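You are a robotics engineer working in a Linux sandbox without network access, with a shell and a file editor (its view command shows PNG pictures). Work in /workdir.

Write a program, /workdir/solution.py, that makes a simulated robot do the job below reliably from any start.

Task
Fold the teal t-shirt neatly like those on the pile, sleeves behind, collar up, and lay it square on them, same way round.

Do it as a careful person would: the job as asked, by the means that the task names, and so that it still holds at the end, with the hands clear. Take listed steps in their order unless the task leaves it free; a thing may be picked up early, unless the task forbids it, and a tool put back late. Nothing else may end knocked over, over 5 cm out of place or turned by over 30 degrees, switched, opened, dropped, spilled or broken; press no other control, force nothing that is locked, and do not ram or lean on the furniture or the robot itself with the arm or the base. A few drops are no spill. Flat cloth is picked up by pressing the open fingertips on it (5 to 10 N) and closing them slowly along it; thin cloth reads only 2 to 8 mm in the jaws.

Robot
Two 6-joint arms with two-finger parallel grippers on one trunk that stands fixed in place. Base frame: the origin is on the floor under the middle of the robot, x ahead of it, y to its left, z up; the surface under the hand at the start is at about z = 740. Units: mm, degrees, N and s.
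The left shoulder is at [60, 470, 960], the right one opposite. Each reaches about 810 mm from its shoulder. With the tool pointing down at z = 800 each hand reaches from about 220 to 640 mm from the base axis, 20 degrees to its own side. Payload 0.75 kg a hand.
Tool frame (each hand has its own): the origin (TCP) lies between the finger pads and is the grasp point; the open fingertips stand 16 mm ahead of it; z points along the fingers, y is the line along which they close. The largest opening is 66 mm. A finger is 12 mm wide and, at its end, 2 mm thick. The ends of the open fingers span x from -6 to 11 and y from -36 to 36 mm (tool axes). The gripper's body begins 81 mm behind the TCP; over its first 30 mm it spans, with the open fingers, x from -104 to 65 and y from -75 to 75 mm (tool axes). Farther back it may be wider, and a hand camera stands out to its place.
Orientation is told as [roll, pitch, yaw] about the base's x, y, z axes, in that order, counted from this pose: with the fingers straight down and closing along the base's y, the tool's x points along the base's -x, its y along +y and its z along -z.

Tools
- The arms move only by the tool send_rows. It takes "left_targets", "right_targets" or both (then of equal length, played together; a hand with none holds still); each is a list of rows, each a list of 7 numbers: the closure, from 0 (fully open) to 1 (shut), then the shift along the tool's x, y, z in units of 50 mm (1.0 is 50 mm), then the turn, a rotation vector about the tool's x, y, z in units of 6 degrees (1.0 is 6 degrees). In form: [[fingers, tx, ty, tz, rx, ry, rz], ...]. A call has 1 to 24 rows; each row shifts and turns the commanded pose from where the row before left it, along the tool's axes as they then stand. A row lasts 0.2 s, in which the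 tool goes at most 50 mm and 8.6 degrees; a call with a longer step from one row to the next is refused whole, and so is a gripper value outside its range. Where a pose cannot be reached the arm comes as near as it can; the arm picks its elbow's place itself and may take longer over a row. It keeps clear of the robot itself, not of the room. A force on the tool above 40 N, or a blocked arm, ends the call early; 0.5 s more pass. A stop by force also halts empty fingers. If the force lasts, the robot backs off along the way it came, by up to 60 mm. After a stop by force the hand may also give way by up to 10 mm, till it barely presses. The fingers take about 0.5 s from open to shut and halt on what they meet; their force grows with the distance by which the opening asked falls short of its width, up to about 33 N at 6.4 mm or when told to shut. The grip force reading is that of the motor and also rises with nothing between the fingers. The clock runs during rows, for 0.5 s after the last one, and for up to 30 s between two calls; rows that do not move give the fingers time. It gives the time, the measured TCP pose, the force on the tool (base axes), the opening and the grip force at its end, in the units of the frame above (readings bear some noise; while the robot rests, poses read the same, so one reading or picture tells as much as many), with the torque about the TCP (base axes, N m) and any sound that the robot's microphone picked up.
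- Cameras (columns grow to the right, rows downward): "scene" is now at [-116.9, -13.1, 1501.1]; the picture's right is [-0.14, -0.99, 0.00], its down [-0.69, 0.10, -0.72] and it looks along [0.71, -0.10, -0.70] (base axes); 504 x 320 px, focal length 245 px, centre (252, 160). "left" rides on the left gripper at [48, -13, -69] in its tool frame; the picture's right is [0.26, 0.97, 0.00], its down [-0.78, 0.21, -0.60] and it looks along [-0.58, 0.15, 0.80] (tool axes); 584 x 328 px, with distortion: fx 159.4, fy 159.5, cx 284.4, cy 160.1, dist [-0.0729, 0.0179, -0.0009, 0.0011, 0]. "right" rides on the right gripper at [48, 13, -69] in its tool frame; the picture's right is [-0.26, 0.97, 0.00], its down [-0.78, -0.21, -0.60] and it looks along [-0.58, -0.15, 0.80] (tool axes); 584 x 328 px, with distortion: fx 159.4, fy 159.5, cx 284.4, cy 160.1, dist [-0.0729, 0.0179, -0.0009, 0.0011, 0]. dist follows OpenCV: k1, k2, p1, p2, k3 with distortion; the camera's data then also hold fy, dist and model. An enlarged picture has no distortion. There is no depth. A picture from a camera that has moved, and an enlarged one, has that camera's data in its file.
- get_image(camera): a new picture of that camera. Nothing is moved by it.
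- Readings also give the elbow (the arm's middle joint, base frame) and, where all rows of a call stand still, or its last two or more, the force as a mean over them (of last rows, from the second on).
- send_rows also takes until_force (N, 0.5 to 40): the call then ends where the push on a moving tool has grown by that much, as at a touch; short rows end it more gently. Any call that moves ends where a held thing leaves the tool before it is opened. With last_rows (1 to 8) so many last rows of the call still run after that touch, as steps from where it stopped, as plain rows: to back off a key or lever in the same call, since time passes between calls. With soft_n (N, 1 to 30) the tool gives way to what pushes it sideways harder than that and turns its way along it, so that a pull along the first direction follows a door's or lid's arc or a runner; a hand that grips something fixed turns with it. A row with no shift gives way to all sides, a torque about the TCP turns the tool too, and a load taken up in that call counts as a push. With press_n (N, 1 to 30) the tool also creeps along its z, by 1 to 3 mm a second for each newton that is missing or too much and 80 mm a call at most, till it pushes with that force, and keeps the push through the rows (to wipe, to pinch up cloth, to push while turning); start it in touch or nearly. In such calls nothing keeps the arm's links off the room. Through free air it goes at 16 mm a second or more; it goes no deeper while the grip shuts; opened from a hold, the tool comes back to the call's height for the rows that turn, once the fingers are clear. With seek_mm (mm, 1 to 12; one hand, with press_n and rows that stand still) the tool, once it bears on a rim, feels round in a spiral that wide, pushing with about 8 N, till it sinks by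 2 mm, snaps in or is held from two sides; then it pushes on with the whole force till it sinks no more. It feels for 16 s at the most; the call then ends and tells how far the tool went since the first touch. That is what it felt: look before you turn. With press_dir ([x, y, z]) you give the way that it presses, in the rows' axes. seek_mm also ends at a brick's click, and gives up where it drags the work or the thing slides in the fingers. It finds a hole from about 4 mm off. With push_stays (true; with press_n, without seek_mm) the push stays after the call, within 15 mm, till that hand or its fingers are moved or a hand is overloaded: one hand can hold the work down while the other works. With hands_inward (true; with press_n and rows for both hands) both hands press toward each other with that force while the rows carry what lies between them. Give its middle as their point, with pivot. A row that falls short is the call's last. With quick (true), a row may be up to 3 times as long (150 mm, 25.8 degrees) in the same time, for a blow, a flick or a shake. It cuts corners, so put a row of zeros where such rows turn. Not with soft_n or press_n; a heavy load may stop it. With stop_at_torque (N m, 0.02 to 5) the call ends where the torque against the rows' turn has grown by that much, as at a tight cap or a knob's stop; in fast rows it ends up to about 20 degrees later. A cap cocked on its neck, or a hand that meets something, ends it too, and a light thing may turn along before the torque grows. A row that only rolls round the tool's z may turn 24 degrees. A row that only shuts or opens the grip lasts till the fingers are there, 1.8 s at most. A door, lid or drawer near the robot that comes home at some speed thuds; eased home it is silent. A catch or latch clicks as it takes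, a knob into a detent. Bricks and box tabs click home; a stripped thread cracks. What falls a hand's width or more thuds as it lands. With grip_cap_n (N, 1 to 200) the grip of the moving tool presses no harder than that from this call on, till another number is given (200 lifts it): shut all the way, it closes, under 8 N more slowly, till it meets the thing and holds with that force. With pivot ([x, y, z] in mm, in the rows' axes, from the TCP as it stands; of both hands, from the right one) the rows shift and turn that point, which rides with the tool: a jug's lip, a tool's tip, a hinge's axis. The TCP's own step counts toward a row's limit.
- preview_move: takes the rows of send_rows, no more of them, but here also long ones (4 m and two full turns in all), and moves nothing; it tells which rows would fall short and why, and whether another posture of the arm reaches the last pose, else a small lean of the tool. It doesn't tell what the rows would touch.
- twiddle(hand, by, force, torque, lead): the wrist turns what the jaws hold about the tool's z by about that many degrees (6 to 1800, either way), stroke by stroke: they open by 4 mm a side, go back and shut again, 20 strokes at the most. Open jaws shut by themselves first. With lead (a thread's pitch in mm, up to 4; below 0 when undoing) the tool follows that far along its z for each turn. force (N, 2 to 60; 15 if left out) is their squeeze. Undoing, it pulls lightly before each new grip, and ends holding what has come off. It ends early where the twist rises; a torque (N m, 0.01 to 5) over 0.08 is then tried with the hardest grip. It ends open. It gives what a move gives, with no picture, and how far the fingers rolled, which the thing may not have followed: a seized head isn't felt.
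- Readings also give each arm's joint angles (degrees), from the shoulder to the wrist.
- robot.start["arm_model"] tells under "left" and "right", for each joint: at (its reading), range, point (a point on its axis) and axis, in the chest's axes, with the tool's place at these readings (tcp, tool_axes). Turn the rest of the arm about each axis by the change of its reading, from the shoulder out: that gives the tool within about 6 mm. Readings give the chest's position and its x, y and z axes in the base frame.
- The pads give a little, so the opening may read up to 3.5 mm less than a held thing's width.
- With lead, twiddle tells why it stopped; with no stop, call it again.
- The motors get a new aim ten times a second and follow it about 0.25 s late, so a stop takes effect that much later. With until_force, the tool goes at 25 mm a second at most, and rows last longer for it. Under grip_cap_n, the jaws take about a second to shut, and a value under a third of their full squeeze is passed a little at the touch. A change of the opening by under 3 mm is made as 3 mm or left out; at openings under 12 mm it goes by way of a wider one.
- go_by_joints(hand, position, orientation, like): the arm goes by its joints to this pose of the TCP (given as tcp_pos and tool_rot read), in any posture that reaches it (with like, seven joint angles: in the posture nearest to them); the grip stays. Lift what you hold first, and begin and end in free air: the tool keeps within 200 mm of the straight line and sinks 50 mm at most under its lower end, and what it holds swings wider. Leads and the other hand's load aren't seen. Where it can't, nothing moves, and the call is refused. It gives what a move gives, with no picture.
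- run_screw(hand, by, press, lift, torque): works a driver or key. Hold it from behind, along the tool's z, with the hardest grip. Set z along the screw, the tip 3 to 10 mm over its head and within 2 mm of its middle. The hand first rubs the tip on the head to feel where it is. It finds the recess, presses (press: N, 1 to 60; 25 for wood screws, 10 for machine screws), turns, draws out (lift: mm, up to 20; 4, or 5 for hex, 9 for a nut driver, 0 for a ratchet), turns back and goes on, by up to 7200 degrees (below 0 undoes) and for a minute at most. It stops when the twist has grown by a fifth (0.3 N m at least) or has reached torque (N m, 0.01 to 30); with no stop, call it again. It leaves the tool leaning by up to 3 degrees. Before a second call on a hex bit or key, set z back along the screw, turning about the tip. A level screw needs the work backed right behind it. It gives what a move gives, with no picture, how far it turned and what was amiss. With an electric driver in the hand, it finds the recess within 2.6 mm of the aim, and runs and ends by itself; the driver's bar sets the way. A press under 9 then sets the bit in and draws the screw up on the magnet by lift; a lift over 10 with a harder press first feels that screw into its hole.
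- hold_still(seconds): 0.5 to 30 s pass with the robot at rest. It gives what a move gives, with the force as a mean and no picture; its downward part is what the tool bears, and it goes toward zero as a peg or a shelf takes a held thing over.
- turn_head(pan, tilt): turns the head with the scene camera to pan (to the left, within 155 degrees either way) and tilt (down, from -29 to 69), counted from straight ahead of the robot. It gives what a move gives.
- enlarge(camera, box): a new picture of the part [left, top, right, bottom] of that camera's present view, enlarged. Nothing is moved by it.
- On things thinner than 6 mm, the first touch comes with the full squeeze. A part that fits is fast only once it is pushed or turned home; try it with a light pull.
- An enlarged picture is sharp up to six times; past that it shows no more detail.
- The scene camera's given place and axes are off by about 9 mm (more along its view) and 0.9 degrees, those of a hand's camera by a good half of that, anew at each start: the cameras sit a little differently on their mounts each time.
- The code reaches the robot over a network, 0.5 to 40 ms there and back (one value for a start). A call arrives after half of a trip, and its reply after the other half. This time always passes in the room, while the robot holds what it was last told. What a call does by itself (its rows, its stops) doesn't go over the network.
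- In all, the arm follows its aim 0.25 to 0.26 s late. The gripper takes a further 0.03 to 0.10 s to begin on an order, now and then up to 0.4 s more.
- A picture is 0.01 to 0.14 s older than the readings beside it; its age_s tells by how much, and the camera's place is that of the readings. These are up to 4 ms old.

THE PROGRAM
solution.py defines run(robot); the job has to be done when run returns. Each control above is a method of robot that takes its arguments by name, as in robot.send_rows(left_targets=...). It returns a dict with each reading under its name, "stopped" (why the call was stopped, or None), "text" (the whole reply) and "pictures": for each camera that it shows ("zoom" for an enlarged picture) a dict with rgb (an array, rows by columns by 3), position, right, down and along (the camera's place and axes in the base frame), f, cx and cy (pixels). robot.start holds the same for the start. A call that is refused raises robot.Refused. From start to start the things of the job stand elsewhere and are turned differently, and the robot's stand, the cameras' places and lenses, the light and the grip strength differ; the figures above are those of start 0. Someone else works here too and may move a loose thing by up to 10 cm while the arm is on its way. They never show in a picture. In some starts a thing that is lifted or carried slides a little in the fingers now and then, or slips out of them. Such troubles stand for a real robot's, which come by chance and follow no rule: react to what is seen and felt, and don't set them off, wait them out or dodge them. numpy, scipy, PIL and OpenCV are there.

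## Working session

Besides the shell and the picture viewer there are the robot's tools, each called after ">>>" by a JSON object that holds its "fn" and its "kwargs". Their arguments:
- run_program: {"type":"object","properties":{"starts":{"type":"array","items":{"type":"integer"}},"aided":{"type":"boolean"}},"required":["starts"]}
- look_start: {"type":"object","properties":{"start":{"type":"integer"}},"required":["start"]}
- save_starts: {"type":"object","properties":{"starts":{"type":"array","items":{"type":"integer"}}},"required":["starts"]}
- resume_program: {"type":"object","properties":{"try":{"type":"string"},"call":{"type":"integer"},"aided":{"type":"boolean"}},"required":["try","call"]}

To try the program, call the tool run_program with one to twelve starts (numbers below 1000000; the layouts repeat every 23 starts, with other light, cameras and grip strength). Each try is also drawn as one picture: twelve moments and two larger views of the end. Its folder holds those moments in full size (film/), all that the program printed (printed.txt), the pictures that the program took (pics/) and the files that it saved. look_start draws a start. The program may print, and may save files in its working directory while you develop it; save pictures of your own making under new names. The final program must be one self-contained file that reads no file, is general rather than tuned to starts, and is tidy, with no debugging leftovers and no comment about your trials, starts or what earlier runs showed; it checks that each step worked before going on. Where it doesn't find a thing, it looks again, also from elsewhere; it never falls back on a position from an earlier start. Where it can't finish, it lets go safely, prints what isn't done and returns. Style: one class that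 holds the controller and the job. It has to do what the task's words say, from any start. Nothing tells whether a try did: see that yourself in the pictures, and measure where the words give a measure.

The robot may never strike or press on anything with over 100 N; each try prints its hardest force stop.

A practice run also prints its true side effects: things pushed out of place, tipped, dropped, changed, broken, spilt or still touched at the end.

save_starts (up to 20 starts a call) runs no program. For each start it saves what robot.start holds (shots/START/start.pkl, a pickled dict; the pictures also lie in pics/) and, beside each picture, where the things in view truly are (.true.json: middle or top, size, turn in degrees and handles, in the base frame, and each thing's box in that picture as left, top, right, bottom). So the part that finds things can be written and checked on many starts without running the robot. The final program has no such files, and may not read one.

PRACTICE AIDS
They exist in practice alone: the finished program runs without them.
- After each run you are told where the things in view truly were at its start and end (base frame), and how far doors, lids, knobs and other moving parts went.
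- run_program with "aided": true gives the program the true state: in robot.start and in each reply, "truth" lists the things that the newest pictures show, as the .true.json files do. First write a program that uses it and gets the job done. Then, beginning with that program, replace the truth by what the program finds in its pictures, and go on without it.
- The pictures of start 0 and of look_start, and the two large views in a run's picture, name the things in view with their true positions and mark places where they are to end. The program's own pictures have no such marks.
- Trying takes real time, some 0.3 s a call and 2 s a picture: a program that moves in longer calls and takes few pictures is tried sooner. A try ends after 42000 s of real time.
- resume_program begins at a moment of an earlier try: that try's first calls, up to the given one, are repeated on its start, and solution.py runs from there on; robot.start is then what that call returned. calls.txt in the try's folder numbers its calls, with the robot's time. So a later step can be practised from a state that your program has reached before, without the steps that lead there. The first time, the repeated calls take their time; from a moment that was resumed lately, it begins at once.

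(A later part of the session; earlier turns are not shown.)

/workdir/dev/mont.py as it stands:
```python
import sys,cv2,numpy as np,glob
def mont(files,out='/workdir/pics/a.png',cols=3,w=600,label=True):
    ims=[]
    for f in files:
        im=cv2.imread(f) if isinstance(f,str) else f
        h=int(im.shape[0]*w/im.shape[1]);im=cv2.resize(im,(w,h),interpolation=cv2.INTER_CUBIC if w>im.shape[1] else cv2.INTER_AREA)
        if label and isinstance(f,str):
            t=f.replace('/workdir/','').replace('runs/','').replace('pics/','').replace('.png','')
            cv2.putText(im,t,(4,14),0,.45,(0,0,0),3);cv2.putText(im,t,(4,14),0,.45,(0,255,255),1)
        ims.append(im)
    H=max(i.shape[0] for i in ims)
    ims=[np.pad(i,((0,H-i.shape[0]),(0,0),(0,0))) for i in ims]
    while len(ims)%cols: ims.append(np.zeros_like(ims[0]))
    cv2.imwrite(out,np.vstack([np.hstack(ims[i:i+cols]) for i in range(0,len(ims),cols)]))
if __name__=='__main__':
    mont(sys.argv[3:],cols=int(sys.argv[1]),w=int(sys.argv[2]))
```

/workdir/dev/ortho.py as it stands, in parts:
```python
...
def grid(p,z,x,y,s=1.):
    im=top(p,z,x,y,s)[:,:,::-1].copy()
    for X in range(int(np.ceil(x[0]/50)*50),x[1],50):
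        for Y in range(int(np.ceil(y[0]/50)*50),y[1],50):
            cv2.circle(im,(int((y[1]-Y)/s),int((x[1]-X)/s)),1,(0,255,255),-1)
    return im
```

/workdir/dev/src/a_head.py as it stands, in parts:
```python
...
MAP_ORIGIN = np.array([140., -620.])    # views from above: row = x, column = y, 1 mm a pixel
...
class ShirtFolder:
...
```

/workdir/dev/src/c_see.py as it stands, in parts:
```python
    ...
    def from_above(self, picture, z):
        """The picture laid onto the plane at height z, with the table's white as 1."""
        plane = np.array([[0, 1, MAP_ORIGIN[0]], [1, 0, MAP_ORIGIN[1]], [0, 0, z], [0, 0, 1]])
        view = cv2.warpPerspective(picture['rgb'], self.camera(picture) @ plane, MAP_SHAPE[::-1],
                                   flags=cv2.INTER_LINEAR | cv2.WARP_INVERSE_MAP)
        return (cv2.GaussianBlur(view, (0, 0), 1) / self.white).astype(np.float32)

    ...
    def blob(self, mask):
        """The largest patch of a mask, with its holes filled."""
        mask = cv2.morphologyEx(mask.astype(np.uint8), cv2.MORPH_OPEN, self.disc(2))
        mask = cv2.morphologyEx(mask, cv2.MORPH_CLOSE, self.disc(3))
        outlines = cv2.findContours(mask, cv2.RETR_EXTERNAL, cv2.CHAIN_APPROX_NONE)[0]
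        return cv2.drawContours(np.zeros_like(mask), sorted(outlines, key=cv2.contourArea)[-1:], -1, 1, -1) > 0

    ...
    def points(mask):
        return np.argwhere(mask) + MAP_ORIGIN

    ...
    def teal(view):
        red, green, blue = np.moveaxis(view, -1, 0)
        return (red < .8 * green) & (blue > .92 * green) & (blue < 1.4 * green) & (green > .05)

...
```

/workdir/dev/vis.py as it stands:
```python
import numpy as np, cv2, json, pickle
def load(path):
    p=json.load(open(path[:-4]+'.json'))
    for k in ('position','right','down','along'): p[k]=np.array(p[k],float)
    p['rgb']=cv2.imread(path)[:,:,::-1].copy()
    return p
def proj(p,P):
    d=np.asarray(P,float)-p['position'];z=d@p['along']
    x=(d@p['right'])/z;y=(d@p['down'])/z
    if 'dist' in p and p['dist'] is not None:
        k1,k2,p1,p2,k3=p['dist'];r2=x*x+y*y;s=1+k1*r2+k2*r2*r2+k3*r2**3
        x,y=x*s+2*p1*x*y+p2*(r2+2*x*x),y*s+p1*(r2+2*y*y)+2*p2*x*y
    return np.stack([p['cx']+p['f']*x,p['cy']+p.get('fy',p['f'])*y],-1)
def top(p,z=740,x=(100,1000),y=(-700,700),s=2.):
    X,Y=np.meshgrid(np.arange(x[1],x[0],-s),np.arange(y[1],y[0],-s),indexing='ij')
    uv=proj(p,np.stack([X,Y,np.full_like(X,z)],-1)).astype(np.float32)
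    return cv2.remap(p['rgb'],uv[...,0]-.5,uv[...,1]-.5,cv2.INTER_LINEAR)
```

```bash
cd /workdir; cat dev/lib.py; for f in e6 e7 e8; do echo "#### $f"; cat dev/$f.py; done
```

```text
import time, json
import cv2
import numpy as np
from scipy.spatial.transform import Rotation as Rot

HANDS = ('left', 'right')
DOWN = np.diag([-1., 1., -1.])
SHOULDER = {'left': np.array([60., 470., 960.]), 'right': np.array([60., -470., 960.])}
TABLE = 740.


def log(*a):
    with open('log.txt','a') as f: print(*a,file=f)


def rpy(a):
    return Rot.from_euler('xyz', a, degrees=True).as_matrix() @ DOWN


def turn(axis, deg):
    axis = np.asarray(axis, float)
    return Rot.from_rotvec(axis / np.linalg.norm(axis) * np.radians(deg)).as_matrix()


def tool(yaw=0., lean=0., toward=None):
    """fingers down, turned by yaw, then leaned so that they point toward the given azimuth"""
    toward = yaw if toward is None else toward
    t = np.radians(toward)
    return turn([np.sin(t), -np.cos(t), 0], lean) @ turn([0, 0, 1], yaw) @ DOWN


def azim(h, p):
    return np.degrees(np.arctan2(p[1] - SHOULDER[h][1], p[0] - SHOULDER[h][0]))


class Bot:
    def __init__(self, robot):
        self.robot = robot
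        self.r = robot.start
        self.cmd = {h: self.pose(h) for h in HANDS}
        self.grip = {h: 0. if self.r[h + '_grip_width'] > 40 else 1. for h in HANDS}
        self.t0 = time.time()
        self.n = 0

    def pose(self, h):
        return np.array(self.r[h + '_tcp_pos'], float), rpy(self.r[h + '_tool_rot'])

    def say(self, tag=''):
        r = self.r
        s = f"[{tag}] t={r['time_s']} real={time.time()-self.t0:.0f} stop={r['stopped']}"
        for h in HANDS:
            s += f"\n    {h[0]} p={r[h+'_tcp_pos']} cmd={np.round(self.cmd[h][0],1).tolist()} rot={r[h+'_tool_rot']} F={r[h+'_contact_force']} w={r[h+'_grip_width']} gf={r[h+'_gripper_force']}"
        log(s)

    def truth(self, r=None):
        r = r or self.robot.get_image(camera='scene')
        for t in r.get('truth', []):
            if 'teal' in t['name']:
                log('   truth', {k: np.array(v).tolist() for k, v in t.items() if k not in ('name', 'corners','box')})
                return t

    def play(self, paths, **kw):
        """paths: hand -> list of (p, R, grip), one a row"""
        n = max(len(v) for v in paths.values())
        for a in range(0, n, 24):
            args = {}
            for h, path in paths.items():
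                p, R = self.cmd[h]
                rows = []
                for i in range(a, min(n, a + 24)):
                    q, S, g = path[min(i, len(path) - 1)]
                    rows.append([float(g), *map(float, R.T @ (q - p) / 50), *map(float, np.degrees(Rot.from_matrix(R.T @ S).as_rotvec()) / 6)])
                    p, R = np.array(q, float), S
                    self.grip[h] = g
                self.cmd[h] = (p, R)
                args[h + '_targets'] = rows
            self.r = self.robot.send_rows(**args, **kw)
            if self.r['stopped']:
                log('STOPPED', self.r['stopped'])
                for h in paths:
                    self.cmd[h] = self.pose(h)
                return False
        return True

    def plan(self, legs, step=40., deg=8.):
        """legs: list of {hand: (p, R[, grip])}"""
        hands = [h for h in HANDS if any(h in l for l in legs)]
        cur = {h: (*self.cmd[h], self.grip[h]) for h in hands}
        paths = {h: [] for h in hands}
        for leg in legs:
            goal = {}
            n = leg.get('n', 1)
            for h in hands:
                g = list(leg.get(h, ())) + [None] * 3
                goal[h] = tuple(c if v is None else v for v, c in zip(g, cur[h]))
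                p, R, _ = goal[h]
                n = max(n, int(np.ceil(np.linalg.norm(np.subtract(p, cur[h][0])) / leg.get('step', step))),
                        int(np.ceil(np.degrees(Rot.from_matrix(cur[h][1].T @ R).magnitude()) / deg)))
            for h in hands:
                (p, R, g), (q, S, e) = cur[h], goal[h]
                rv = Rot.from_matrix(R.T @ S).as_rotvec()
                for i in range(1, n + 1):
                    t = i / n
                    paths[h].append((np.add(p, np.subtract(q, p) * t), R @ Rot.from_rotvec(rv * t).as_matrix(), g + (e - g) * t))
            cur = goal
        return paths

    def go(self, *legs, step=40., deg=8., **kw):
        return self.play(self.plan(legs, step, deg), **kw)

    def shot(self, cam='scene'):
        return self.robot.get_image(camera=cam)

    def zoom(self, box):
        return self.robot.enlarge(camera='scene', box=box)

    def lean_to(self, h, p, yaw, toward, most=90., arm=585.):
        """least lean with which the point is in reach, and what is then still missing"""
        leans = np.radians(np.arange(0, most + .1, .5))
        t = np.radians(toward)
        z = np.stack([np.sin(leans) * np.cos(t), np.sin(leans) * np.sin(t), -np.cos(leans)], 1)
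        d = np.linalg.norm(np.asarray(p) - 200 * z - SHOULDER[h], axis=1) - arm
        i = int(np.argmax(d <= 0)) if d.min() <= 0 else int(np.argmin(d))
        return np.degrees(leans[i]), max(d[i], 0.)

    def reach(self, h, p, yaw=None, lean=0.):
        a = azim(h, p)
        yaw = a if yaw is None else yaw
        return np.array(p, float), tool(yaw, max(lean, self.lean_to(h, p, yaw, a)[0]), a)

    def hold(self, h, p, yaw, lean=0.):
        '''leaned about the closing axis by lean, and further outward if the reach needs it'''
        R = tool(yaw, lean); a = np.radians(azim(h, p)); p = np.array(p, float)
        for extra in np.arange(0, 90, .5):
            S = turn([np.sin(a), -np.cos(a), 0], extra) @ R
            if np.linalg.norm(p - 200 * S[:, 2] - SHOULDER[h]) < 588 or S[2, 2] > -.35: break
        return p, S

    def stance(self, h, xy, ridge=None):
        """yaw and lean for a pinch whose ridge runs along the given azimuth"""
        p = np.array([*xy[:2], TABLE + 16])
        a = azim(h, p)
        off = 0 if ridge is None else (ridge - a + 90) % 180 - 90
        for k in np.arange(1, -.01, -.05):
            yaw = a + k * off
            lean, miss = self.lean_to(h, p, yaw, yaw, 38.)
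            if not miss:
                break
        return yaw, lean

    def pinch(self, spots, open_=0.3, press=5, least=0.):
        """spots: hand -> (xy, ridge)"""
        st = {h: self.stance(h, *spots[h]) for h in spots}
        st = {h: (y, max(l, least)) for h, (y, l) in st.items()}; self.least = least
        R = {h: tool(*st[h]) for h in spots}
        self.yaw = {h: st[h][0] for h in spots}
        tip = {h: np.array([*spots[h][0][:2], TABLE]) - 16 * R[h][:, 2] for h in spots}
        log('pinch', {h: (np.round(spots[h][0][:2]).tolist(), np.round(st[h]).tolist()) for h in spots})
        self.go({h: (*self.hold(h, tip[h] + [0, 0, 120], *st[h]), open_) for h in spots}, {h: (tip[h] + [0, 0, 45], R[h]) for h in spots}, step=48)
        aim = {h: tip[h] + [0, 0, 2] - np.clip(self.pose(h)[0] - self.cmd[h][0], -10, 10) * [1, 1, 0] for h in spots}
        self.go({**{h: (aim[h], None) for h in spots}, 'n': 3})
        self.say('near')
        self.go({**{h: (self.cmd[h][0] - [0, 0, 3], None) for h in spots}, 'n': 3}, press_n=press)
        self.say('pressed')
        for k in range(2):
            if self.go({**{h: (self.cmd[h][0] - [0, 0, 1], None, 1.) for h in spots}, 'n': 1}, press_n=press): break
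        self.say('pinched')
        for h in spots: self.cmd[h] = (self.cmd[h][0] + R[h][:, 2] * ((self.pose(h)[0] - self.cmd[h][0]) @ R[h][:, 2] + 2), R[h])

    def extra(self):
        log('   text:', [l for l in self.r['text'].split('\n') if not l.startswith(('left_', 'right_', 'chest', 'head', 'time', 'left j', 'right j'))])

    def release(self, hands, open_=0.45, back=60):
        for k in range(3):
            if self.go({**{h: (self.cmd[h][0]+[0,0,2], None, open_) for h in hands}, 'n': 2}, {'n': 1},
                {h: (self.cmd[h][0] - back * self.cmd[h][1][:, 2] + [0, 0, 20], None) for h in hands}): break
        self.say('released')

    def park(self, hands=HANDS):
        self.go({h: self.reach(h, self.cmd[h][0] + [0, 0, 90]) for h in hands if self.cmd[h][0][2] < 900}, {h: PARK[h] for h in hands}, step=48)
        for h in hands:
            self.r = self.robot.go_by_joints(hand=h, position=list(PARK[h][0]), orientation=[0, 0, 0])
            self.cmd[h] = (np.array(PARK[h][0], float), PARK[h][1])

    def bar(self):
        l, r = self.cmd['left'][0], self.cmd['right'][0]
        d = l - r
        return np.array([*(l + r) / 2, np.degrees(np.arctan2(d[1], d[0])), np.linalg.norm(d) / 2])

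    def carry(self, *keys, step=45., **kw):
        """keys: (x, y, z, azimuth from right to left hand, half width)"""
        cur = self.bar()
        legs = []
        for key in keys:
            key = np.array([c if k is None else k for k, c in zip(key, cur)], float)
            d = key - cur
            n = int(np.ceil(max((np.linalg.norm(d[:3]) + abs(np.radians(d[3])) * cur[4] + abs(d[4])) / step, abs(d[3]) / 7, 1)))
            for i in range(1, n + 1):
                x, y, z, a, w = cur + d * i / n
                leg = {}
                for h, s in (('left', 1), ('right', -1)):
                    self.yaw[h] += d[3] / n
                    leg[h] = self.hold(h, [x + s * w * np.cos(np.radians(a)), y + s * w * np.sin(np.radians(a)), z], self.yaw[h], self.least)
                legs.append(leg)
            cur = key
        return self.go(*legs, step=49., deg=8.5, **kw)

    def table_shot(self):
        self.r = self.robot.turn_head(pan=8, tilt=50)
        p = self.shot()['pictures']['scene']
        P = np.array([[x, y, TABLE] for x in (220, 800) for y in (-200, 550)]) - p['position']
        z = P @ p['along']
        u = p['cx'] + p['f'] * (P @ p['right']) / z
        v = p['cy'] + p['f'] * (P @ p['down']) / z
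        return self.truth(self.zoom([int(u.min()), int(v.min()), int(u.max()), int(v.max())]))


PARK = {'left': ([300, 640, 1050], tool(0)), 'right': ([330, -450, 1050], tool(0))}


def which(robot):
    c = robot.start['truth'][0]['centre']
    C = [(446,159),(426,18),(351,133),(345,20),(335,49),(416,44),(325,105),(454,164),(411,115),(484,153),(557,186),(396,158),(439,64),(439,66),(368,125),(349,147),(408,39),(381,117),(461,157),(427,85)]
    return int(np.argmin([np.hypot(c[0]-x, c[1]-y) for x, y in C]))


def vec(a):
    return np.array([np.cos(np.radians(a)), np.sin(np.radians(a))])


def at(b, h, xy, yaw, z=0., most=45):
    p = np.array([*xy, TABLE + 16 + z]); a = azim(h, p); lean = b.lean_to(h, p, a, a, most)[0]; R = tool(yaw, lean, a)
    return np.array([*xy, TABLE + z]) - 16 * R[:, 2], R


def slide(b, spots, c0, c1, deg, z=0., press=2, open_=.3):
    """spots: hand -> (xy, yaw)"""
    def leg(t, dz):
        M = turn([0, 0, 1], deg * t)[:2, :2]
        return {h: at(b, h, np.add(c0, np.subtract(c1, c0) * t) + M @ np.subtract(p, c0), y + deg * t, z + dz) for h, (p, y) in spots.items()}
    b.go({h: (*v, open_) for h, v in leg(0, 120).items()}, leg(0, 40), step=48)
    b.go({**leg(0, 7), 'n': 3}); b.say('near')
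    b.go({**leg(0, 4), 'n': 3}, press_n=press); b.say('pressed')
    n = int(max(3, abs(deg) / 6, np.linalg.norm(np.subtract(c1, c0)) / 15))
    b.go(*[leg(t, 4) for t in np.linspace(0, 1, n + 1)[1:]], press_n=press); b.say('slid')
    for h in spots: b.cmd[h] = b.pose(h)
    b.go({h: (b.cmd[h][0] + [0, 0, 60], None) for h in spots})


def wide_shot(b):
    b.r = b.robot.turn_head(pan=-12, tilt=55)
    p = b.shot()['pictures']['scene']
    P = np.array([[x, y, TABLE] for x in (200, 680) for y in (-520, 200)]) - p['position']
    z = P @ p['along']; u = p['cx'] + p['f'] * (P @ p['right']) / z; v = p['cy'] + p['f'] * (P @ p['down']) / z
    r = b.zoom([int(u.min()), int(v.min()), int(u.max()), int(v.max())])
    log([(t['name'][:10], t['centre'], t.get('yaw')) for t in r.get('truth', [])])
    return b.truth(r)
#### e6
def unit(v): return np.asarray(v,float)/np.linalg.norm(v)
def az(v): return np.degrees(np.arctan2(v[1],v[0]))
def run(robot):
    b=Bot(robot); k=which(robot); T=robot.start['truth'][0]
    op=[.3,.5,.6][k%3]; log('open',op)
    b.r=robot.turn_head(pan=8,tilt=50)
    c=np.array(T['centre']); cs=np.array(T['corners'])
    inward=lambda p,d: p[:2]+unit((c-p)[:2])*d
    yc=140
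    b.pinch({'left':(inward(cs[1],16),None),'right':(inward(cs[2],12),None)},.3)
    b.carry((400,None,950,90,170),(330,yc,1080,90,236),(300,yc,1000,90,236),(480,yc,800,90,236),(570,yc,768,90,225)); b.say('laid1')
    b.release(HANDS); b.park(); T=b.table_shot()
    # hem
    oc=np.array(T['own_corners']); c=np.array(T['centre'])
    hem=oc[:2][np.argsort(-oc[:2,1])][:,:2]
    if np.linalg.norm(hem[0]-hem[1])<270: return
    u=unit(hem[0]-hem[1]); v=np.array([-u[1],u[0]]); v*=np.sign(v@(c[:2]-hem[0]))
    ins=(1-op)*33+6
    b.pinch({'left':(hem[0]-ins*u+12*v,az(v)),'right':(hem[1]+ins*u+12*v,az(v))},op)
    b.carry((420,None,950,90,None),(450,yc,1190,90,None),(590,yc,1170,90,None),(560,yc,1080,90,None),(340,yc,810,90,None),(255,yc,764,90,None)); b.say('laid2')
    b.release(HANDS); b.park(); T=b.table_shot()
    # first side
    oc=np.array(T['own_corners']); N=np.array(T['neck'][:2]); H=oc[:2,:2].mean(0)
    a=unit(N-H); n=np.array([a[1],-a[0]])
    b.pinch({'left':(N-28*a+90*n,az(a)),'right':(H+22*a+90*n,az(a))},op)
    b.carry((420,None,930,None,None),(380,140,1110,45,None),(290,170,1090,90,None),(300,170,1020,90,None),(460,170,800,90,None),(530,170,768,90,None)); b.say('laid3')
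    l,r=b.pose('left')[0][:2],b.pose('right')[0][:2]
    b.release(HANDS); b.park(); T=b.table_shot()
    # second side
    a=unit(l-r); n=np.array([a[1],-a[0]])
    b.pinch({'left':(l-180*n,az(a)),'right':(r-180*n,az(a))},op)
    s=b.bar()
    b.carry((s[0]+50,None,850,None,None),(s[0]+130,None,915,None,None),(s[0]+120,None,890,None,None),(s[0]+50,None,795,None,None),(s[0]-15,None,768,None,None)); b.say('laid4')
    l2,r2=b.pose('left')[0][:2],b.pose('right')[0][:2]
    b.release(HANDS); b.park(); T=b.table_shot()
    # cross fold
    N=np.array(T['neck'][:2]); a=unit(l2-r2); n=np.array([a[1],-a[0]])
    P=l2+90*n; P=P+a*((N-P)@a-212)
    h='left'
    b.pinch({h:(P,az(n))},op)
    y=b.yaw[h]; p=b.cmd[h][0]; a3=np.array([*a,0]); up=np.array([0,0,1.])
    b.go({h:b.reach(h,p+up*250,y)},{h:b.reach(h,p+up*250+a3*200,y)}); b.say('hang')
    b.r=robot.turn_head(pan=20,tilt=45); b.zoom([170,60,334,200])
    b.go({h:b.reach(h,p+up*200+a3*185,y)},{h:b.reach(h,p+up*45+a3*20,y)},{h:b.reach(h,p+up*12-a3*30,y)}); b.say('laid5')
    b.release([h]); b.park([h]); b.table_shot(); b.say('end')
#### e7
def run(robot):
    b=Bot(robot)
    for h in HANDS: b.cmd[h]=(np.array(PARK[h][0],float),PARK[h][1]); b.grip[h]=.45
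    b.pinch({'left':((503,165),0),'right':((330,165),75)},.3)
    b.carry((None,150,860,None,None),(None,150,1000,None,None)); b.say('hang')
    b.r=robot.turn_head(pan=15,tilt=45); b.zoom([150,50,350,220])
    b.carry((None,130,965,None,None),(None,-20,800,None,None),(None,-70,775,None,None)); b.say('laid')
    b.release(HANDS); b.park(); b.table_shot(); b.say('end')
#### e8
def run(robot):
    b=Bot(robot)
    for h in HANDS: b.cmd[h]=(np.array(PARK[h][0],float),PARK[h][1]); b.grip[h]=.45
    def st(tag):
        r=b.r; log(f"{tag:10s} t={r['time_s']} real={time.time()-b.t0:.0f}",*[f"| z={r[h+'_tcp_pos'][2]} Fz={r[h+'_contact_force'][2]} w={r[h+'_grip_width']} gf={r[h+'_gripper_force']}" for h in HANDS],r['stopped'] or '')
    def test(spots,op,mode):
        log('---',spots,op,mode)
        stc={h:b.stance(h,*spots[h]) for h in spots}; R={h:tool(*stc[h]) for h in spots}
        tip={h:np.array([*spots[h][0],TABLE])-16*R[h][:,2] for h in spots}
        b.go({h:(*b.reach(h,tip[h]+[0,0,100],*stc[h]),op) for h in spots},{h:(tip[h]+[0,0,40],R[h]) for h in spots},step=48)
        b.go({**{h:(tip[h]+[0,0,4],None) for h in spots},'n':3}); st('near')
        b.go({**{h:(b.cmd[h][0]-[0,0,3],None) for h in spots},'n':3},press_n=5); st('press')
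        if mode=='cap':
            b.go({**{h:(b.cmd[h][0]-[0,0,1],None,1.) for h in spots},'n':1},press_n=5,grip_cap_n=30); st('shut')
        elif mode=='one':
            b.go({**{h:(b.cmd[h][0]-[0,0,1],None,1.) for h in spots},'n':1},press_n=5,grip_cap_n=200); st('shut')
        elif mode=='plain':
            b.go({**{h:(b.cmd[h][0]-[0,0,6],None,1.) for h in spots},'n':6},grip_cap_n=200); st('shut')
        b.r=robot.hold_still(seconds=.5); st('hold')
        b.go({h:(None,None,1.) for h in spots}); st('again')
        for h in spots: b.cmd[h]=b.pose(h)
        b.go({**{h:(b.cmd[h][0]+[0,0,45],None) for h in spots},'n':2}); st('lift')
        for h in spots: b.shot(h)
        b.go({**{h:(b.cmd[h][0]-[0,0,35],None) for h in spots},'n':2})
        b.release(list(spots))
    test({'left':((500,200),0),'right':((350,0),60)},.3,'cap')
    test({'left':((345,230),0),'right':((420,20),50)},.3,'one')
    test({'left':((490,130),0),'right':((350,-5),60)},.3,'plain')
    b.park(); b.table_shot()
```

```bash
cd /workdir; for f in e9 e10 e11; do echo "#### $f"; cat dev/$f.py; done; cat dev/seq.py dev/ortho.py; ls runs
```

```text
#### e9
def run(robot):
    b=Bot(robot)
    for h in HANDS: b.cmd[h]=(np.array(PARK[h][0],float),PARK[h][1]); b.grip[h]=.45
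    def at(h,xy,al,z=0):
        p=np.array([*xy,TABLE+16+z]); a=azim(h,p); lean=b.lean_to(h,p,a,a,45)[0]; R=tool(al-(30 if h=='left' else 0),lean,a)
        return np.array([*xy,TABLE+z])-16*R[:,2],R
    def pts(c,al,w=150):
        d=w*np.array([np.cos(np.radians(al)),np.sin(np.radians(al))]); return {'left':c+d,'right':c-d}
    c0=np.array([425,160.]); c1=np.array([440,70.])
    P=pts(c0,90)
    b.go({h:(*at(h,P[h],90,120),.3) for h in HANDS},{h:at(h,P[h],90,40) for h in HANDS},step=48)
    b.go({**{h:at(h,P[h],90,7) for h in HANDS},'n':3}); b.say('near')
    b.go({**{h:at(h,P[h],90,4) for h in HANDS},'n':3},press_n=2); b.say('pressed')
    legs=[]
    for t in np.linspace(0,1,17)[1:]:
        P=pts(c0+(c1-c0)*t,90-90*t,150+6*t); legs.append({h:at(h,P[h],90-90*t,4) for h in HANDS})
    b.go(*legs,press_n=2); b.say('slid')
    for h in HANDS: b.cmd[h]=b.pose(h)
    b.go({h:(b.cmd[h][0]+[0,0,60],None) for h in HANDS})
    b.park(); b.table_shot()
#### e10
def run(robot):
    b=Bot(robot)
    for h in HANDS: b.cmd[h]=(np.array(PARK[h][0],float),PARK[h][1]); b.grip[h]=.45
    slide(b,{'left':((425,310),60),'right':((425,10),90)},(425,160),(430,55),-90)
    b.pinch({'left':((432,135),-90),'right':((432,-22),90)},.2,least=24)
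    b.carry((None,None,860,None,None),(None,None,1030,None,None)); b.say('hang')
    b.r=robot.turn_head(pan=10,tilt=45); b.zoom([170,70,334,200])
    b.carry((470,None,1000,None,None),(450,None,960,None,None),(300,None,800,None,None),(260,None,775,None,None),step=30); b.say('laid'); b.table_shot()
    b.carry((330,None,860,None,None),(430,None,1040,None,None))
    b.carry((470,-215,1040,110,None),(478,-235,1015,112,None)); b.say('above'); wide_shot(b)
    b.carry((455,-248,985,110,None),(300,-325,835,98,None),(250,-340,812,90,None),step=30); b.say('laid'); wide_shot(b)
    b.release(HANDS); b.park(); wide_shot(b); b.say('end')
#### e11
def run(robot):
    b=Bot(robot)
    for h in HANDS: b.cmd[h]=(np.array(PARK[h][0],float),PARK[h][1]); b.grip[h]=.45
    slide(b,{'right':((342,-359),0)},(342,-359),(360,-235),0,z=41,press=4,open_=0); b.park(['right'])
    r=b.shot(); P=[t for t in r['truth'] if 'red' in t['name']][0]; log([(t['name'][:10], t['centre'], t.get('yaw')) for t in r.get('truth', [])])
    c=np.array(P['centre'][:2]); psi=P['yaw']+90; u=vec(psi)
    slide(b,{'left':((425,310),60),'right':((425,10),90)},(425,160),(430,90),-90)
    b.pinch({'left':((432,170),-90),'right':((432,13),90)},.2,least=24)
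    b.carry((None,None,860,None,None),(None,None,1045,None,None)); b.say('hang')
    K=lambda s,z:(*(c+s*u),z,90+psi,None)
    b.carry(K(125,1045))
    b.carry(K(105,1002),K(-55,842),K(-98,815),step=30); b.say('laid')
    b.release(HANDS); b.park(); wide_shot(b)
    slide(b,{'right':(c,0)},c,c+[0,-50],0,z=56,press=2,open_=0); b.park(['right']); wide_shot(b); b.say('end')
import sys,glob;sys.path.insert(0,'/workdir/dev')
from vis import *; from mont import mont
run=sys.argv[1]; starts=sys.argv[2].split(','); w=int(sys.argv[3]) if len(sys.argv)>3 else 320
rows=[]
for s in starts:
    r=[]
    for f in sorted(glob.glob(f'/workdir/runs/{run}_start{s}/pics/*zoom.png')):
        p=load(f)
        im=top(p,744,(200,720),(-130,470),1.5)[:,:,::-1].copy()
        cv2.putText(im,f'{s}:{f[-12:-9]}',(4,18),0,.6,(0,0,255),2); r.append(im)
    rows.append(r)
n=max(map(len,rows))
mont([im for r in rows for im in r+[r[0]*0]*(n-len(r))],cols=n,w=w)
import sys;sys.path.insert(0,'/workdir/dev')
from vis import *; from mont import mont
def grid(p,z,x,y,s=1.):
    im=top(p,z,x,y,s)[:,:,::-1].copy()
    for X in range(int(np.ceil(x[0]/50)*50),x[1],50):
        for Y in range(int(np.ceil(y[0]/50)*50),y[1],50):
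            cv2.circle(im,(int((y[1]-Y)/s),int((x[1]-X)/s)),1,(0,255,255),-1)
    return im
002_start1
003_start0
004_start0
005_start1
005_start3
005_start4
005_start5
006_start1
006_start12
006_start13
006_start16
006_start17
006_start19
006_start3
006_start4
006_start5
006_start8
007_start13
008_start3
009_start0
009_start10
009_start13
009_start4
010_start0
010_start13
010_start15
010_start16
010_start17
010_start3
010_start4
010_start5
010_start8
011_start0
012_start0
013_start0
014_start0
015_start0
016_start0
017_start0
018_start0
018_start1
018_start10
018_start13
018_start15
018_start17
018_start18
018_start19
018_start4
018_start6
018_start8
018_start9
```

View /workdir/start0/pics/000_scene.png

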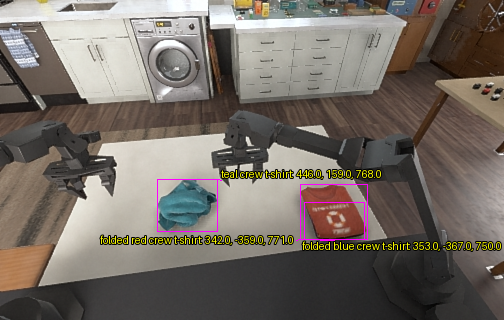

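```bash
cd /workdir; python3 dev/seq.py 010 0,3,4,5,8,13,15,16,17 250; python3 -c "
import cv2; print(cv2.imread('pics/a.png').shape)"
```

```text
(1944, 1500, 3)
```

View /workdir/pics/a.png

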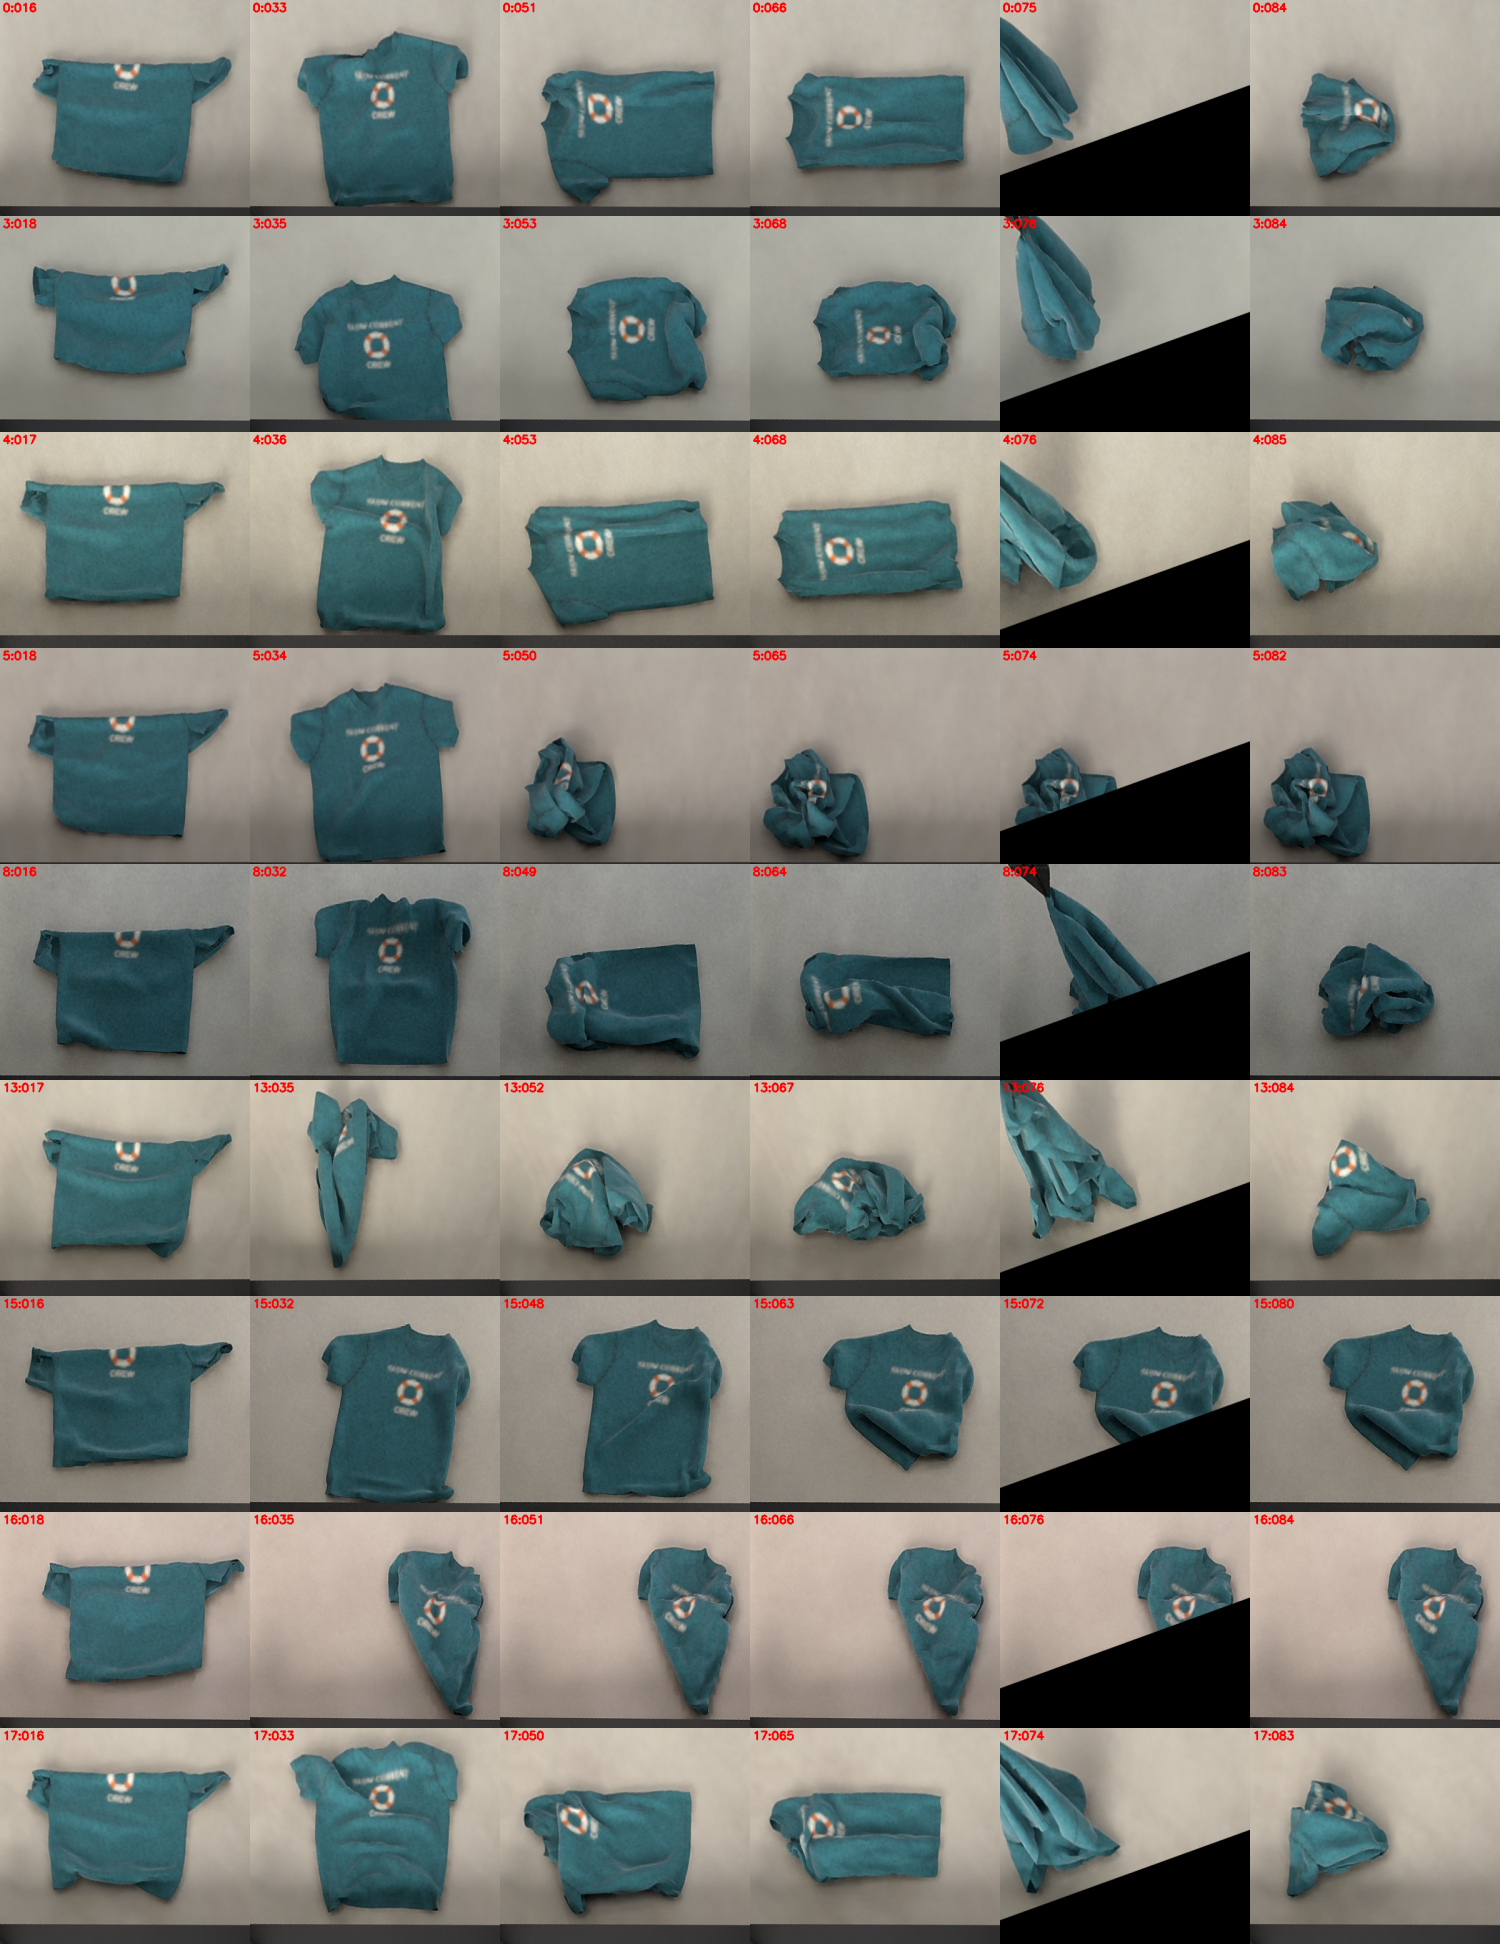

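```bash
cd /workdir; cat > dev/off.py <<'E'
"""offline access to the solution's class"""
import sys,pickle,glob,os,re,types,numpy as np,cv2
sys.path.insert(0,'/workdir/dev')
from mont import mont
def load_mod():
    src=''.join(open(f).read() for f in sorted(glob.glob('/workdir/dev/src/[a-r]_*.py')))
    m=types.ModuleType('sol'); exec(compile(src,'sol','exec'),m.__dict__); return m
S=load_mod()
def folder(mount=None,white=None):
    class R: start=pickle.load(open('/workdir/shots/0/start.pkl','rb'))
    f=S.ShirtFolder(R); f.log=lambda *a:None; f.sketch=lambda *a,**k:None
    if mount is not None: f.mount=mount; f.white=white
    return f
def draw(view,x,y,points=(),lines=(),mask=None,text='',gain=300):
    im=np.clip(view*gain,0,255).astype(np.uint8)[:,:,::-1].copy()
    px=lambda p: tuple(int(v) for v in (np.asarray(p)[:2]-S.MAP_ORIGIN)[::-1])
    if mask is not None: cv2.drawContours(im,cv2.findContours(mask.astype(np.uint8),cv2.RETR_EXTERNAL,cv2.CHAIN_APPROX_NONE)[0],-1,(255,0,255),1)
    for l in lines: cv2.polylines(im,[np.array([px(p) for p in l])],True,(0,255,255),2)
    for p in points: cv2.circle(im,px(p),5,p[2] if len(p)>2 and isinstance(p[2],tuple) else (0,0,255),-1) if not isinstance(p,tuple) or len(p)<3 else cv2.circle(im,px(p[:2]),5,p[2],-1)
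    o=S.MAP_ORIGIN.astype(int); im=cv2.copyMakeBorder(im,200,200,200,200,0)
    im=im[int(x[0])-o[0]+200:int(x[1])-o[0]+200,int(y[0])-o[1]+200:int(y[1])-o[1]+200][::-1,::-1].copy()
    for i,t in enumerate(text.split('\n')): cv2.putText(im,t,(4,int(im.shape[1]/18*(i+1))),0,im.shape[1]/600,(0,0,160),2)
    return im
E
cat > /tmp/h.py <<'E'
import sys;sys.path.insert(0,'/workdir/dev')
from off import *
ims=[]
for d in sorted(glob.glob('/workdir/runs/018_*')):
    pic,mount,white,T=pickle.load(open(d+'/heap.pkl','rb')); f=folder(mount,white)
    v=f.from_above(pic,745); m=f.blob(f.teal(v)); c=f.points(m).mean(0).astype(int)
    ims.append(draw(v,(c[0]-170,c[0]+170),(c[1]-170,c[1]+170),[p[:2] for p in T['own_corners']]+[T['neck'][:2]],mask=m,text=d[-7:]))
print(pic['rgb'].shape)
mont(ims,cols=4,w=340)
E
python3 /tmp/h.py
```

```text
(320, 504, 3)
```

View /workdir/pics/a.png

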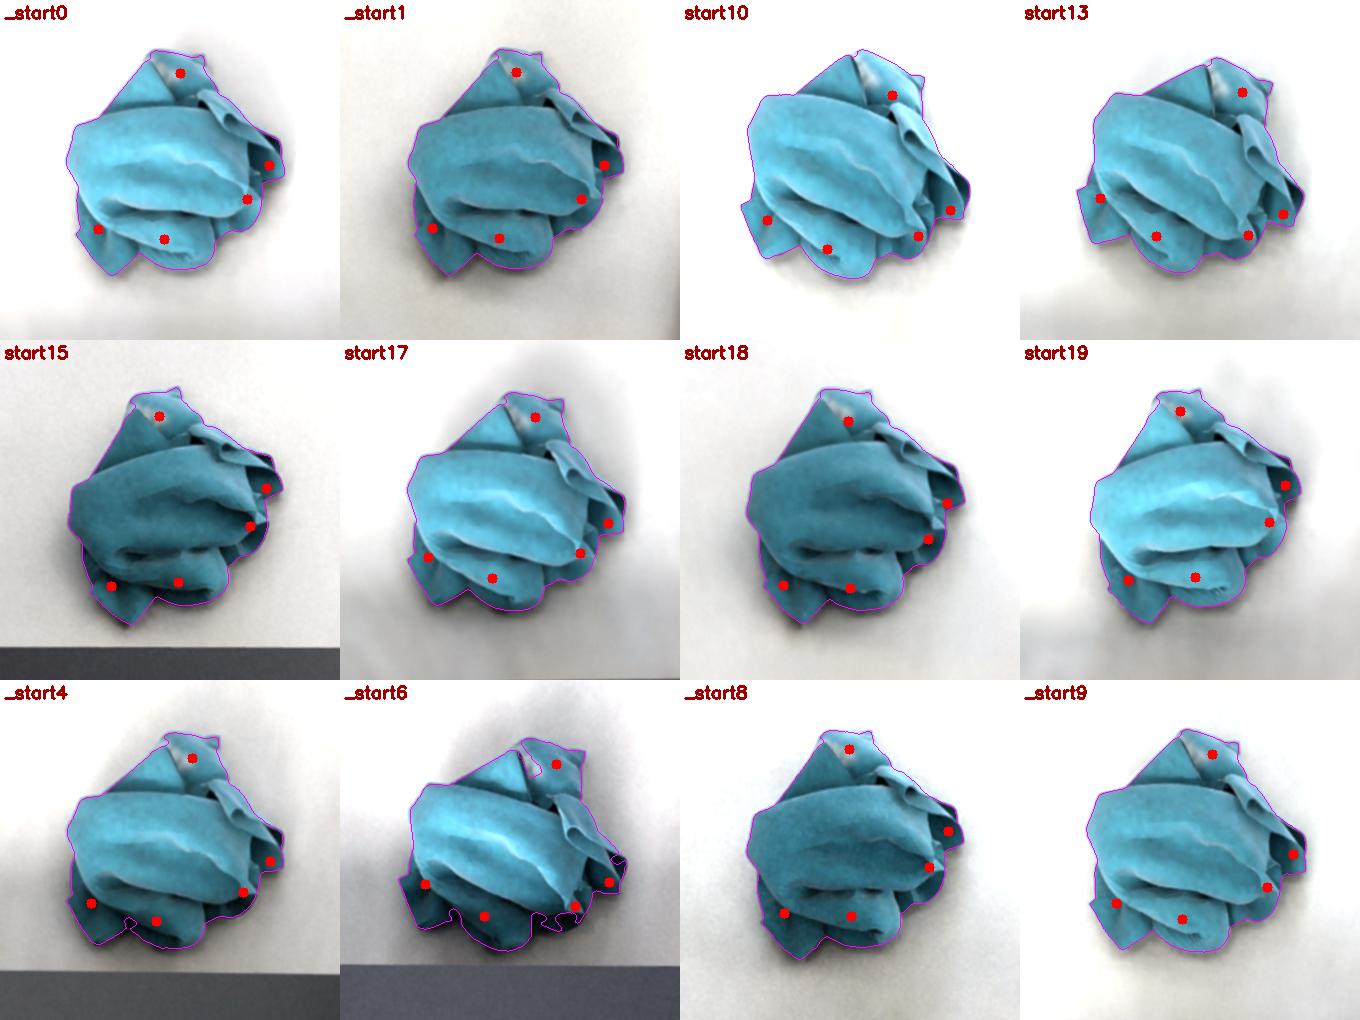

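```bash
cd /workdir; cat > /tmp/h.py <<'E'
import sys;sys.path.insert(0,'/workdir/dev')
from ortho import *
ims=[]
for s,n in ((5,34),(0,33),(4,36),(0,51),(4,53),(0,66)):
    p=load(f'/workdir/runs/010_start{s}/pics/{n:03d}_zoom.png')
    ims.append(grid(p,744,(200,700),(-130,420)))
mont(ims,cols=3,w=550)
E
python3 /tmp/h.py; cat dev/vis.py; grep truth runs/010_start5/log.txt | head -3; grep truth runs/010_start0/log.txt | head -4
```

```text
import numpy as np, cv2, json, pickle
def load(path):
    p=json.load(open(path[:-4]+'.json'))
    for k in ('position','right','down','along'): p[k]=np.array(p[k],float)
    p['rgb']=cv2.imread(path)[:,:,::-1].copy()
    return p
def proj(p,P):
    d=np.asarray(P,float)-p['position'];z=d@p['along']
    x=(d@p['right'])/z;y=(d@p['down'])/z
    if 'dist' in p and p['dist'] is not None:
        k1,k2,p1,p2,k3=p['dist'];r2=x*x+y*y;s=1+k1*r2+k2*r2*r2+k3*r2**3
        x,y=x*s+2*p1*x*y+p2*(r2+2*x*x),y*s+p1*(r2+2*y*y)+2*p2*x*y
    return np.stack([p['cx']+p['f']*x,p['cy']+p.get('fy',p['f'])*y],-1)
def top(p,z=740,x=(100,1000),y=(-700,700),s=2.):
    X,Y=np.meshgrid(np.arange(x[1],x[0],-s),np.arange(y[1],y[0],-s),indexing='ij')
    uv=proj(p,np.stack([X,Y,np.full_like(X,z)],-1)).astype(np.float32)
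    return cv2.remap(p['rgb'],uv[...,0]-.5,uv[...,1]-.5,cv2.INTER_LINEAR)
   truth {'centre': [470.0, 170.0, 746.0], 'top_z': 764.0, 'own_corners': [[336.0, 325.0, 741.0], [279.0, 28.0, 742.0], [572.0, -74.0, 741.0], [490.0, 393.0, 745.0]], 'lies_open': 0.67, 'neck': [436.0, 142.0, 742.0]}
   truth {'centre': [445.0, 166.0, 745.0], 'top_z': 765.0, 'own_corners': [[245.0, 272.0, 742.0], [242.0, -3.0, 742.0], [566.0, 3.0, 741.0], [539.0, 340.0, 741.0]], 'lies_open': 0.9, 'neck': [637.0, 174.0, 742.0]}
   truth {'centre': [368.0, 308.0, 764.0], 'top_z': 827.0, 'own_corners': [[264.0, 226.0, 742.0], [464.0, 311.0, 741.0], [402.0, 289.0, 769.0], [304.0, 341.0, 741.0]], 'lies_open': 0.28, 'neck': [412.0, 388.0, 742.0]}
   truth {'centre': [465.0, 174.0, 746.0], 'top_z': 764.0, 'own_corners': [[338.0, 344.0, 741.0], [275.0, 54.0, 750.0], [547.0, -70.0, 741.0], [501.0, 394.0, 741.0]], 'lies_open': 0.66, 'neck': [431.0, 147.0, 742.0]}
   truth {'centre': [440.0, 155.0, 747.0], 'top_z': 775.0, 'own_corners': [[240.0, 279.0, 741.0], [245.0, -4.0, 742.0], [550.0, -45.0, 741.0], [524.0, 354.0, 741.0]], 'lies_open': 0.84, 'neck': [611.0, 176.0, 744.0]}
   truth {'centre': [424.0, 189.0, 748.0], 'top_z': 775.0, 'own_corners': [[298.0, -34.0, 742.0], [493.0, -29.0, 742.0], [442.0, 295.0, 741.0], [247.0, 291.0, 741.0]], 'lies_open': 0.71, 'neck': [469.0, 361.0, 741.0]}
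   truth {'centre': [424.0, 190.0, 748.0], 'top_z': 772.0, 'own_corners': [[348.0, -32.0, 742.0], [491.0, -30.0, 742.0], [442.0, 296.0, 741.0], [415.0, 310.0, 741.0]], 'lies_open': 0.59, 'neck': [433.0, 380.0, 742.0]}
```

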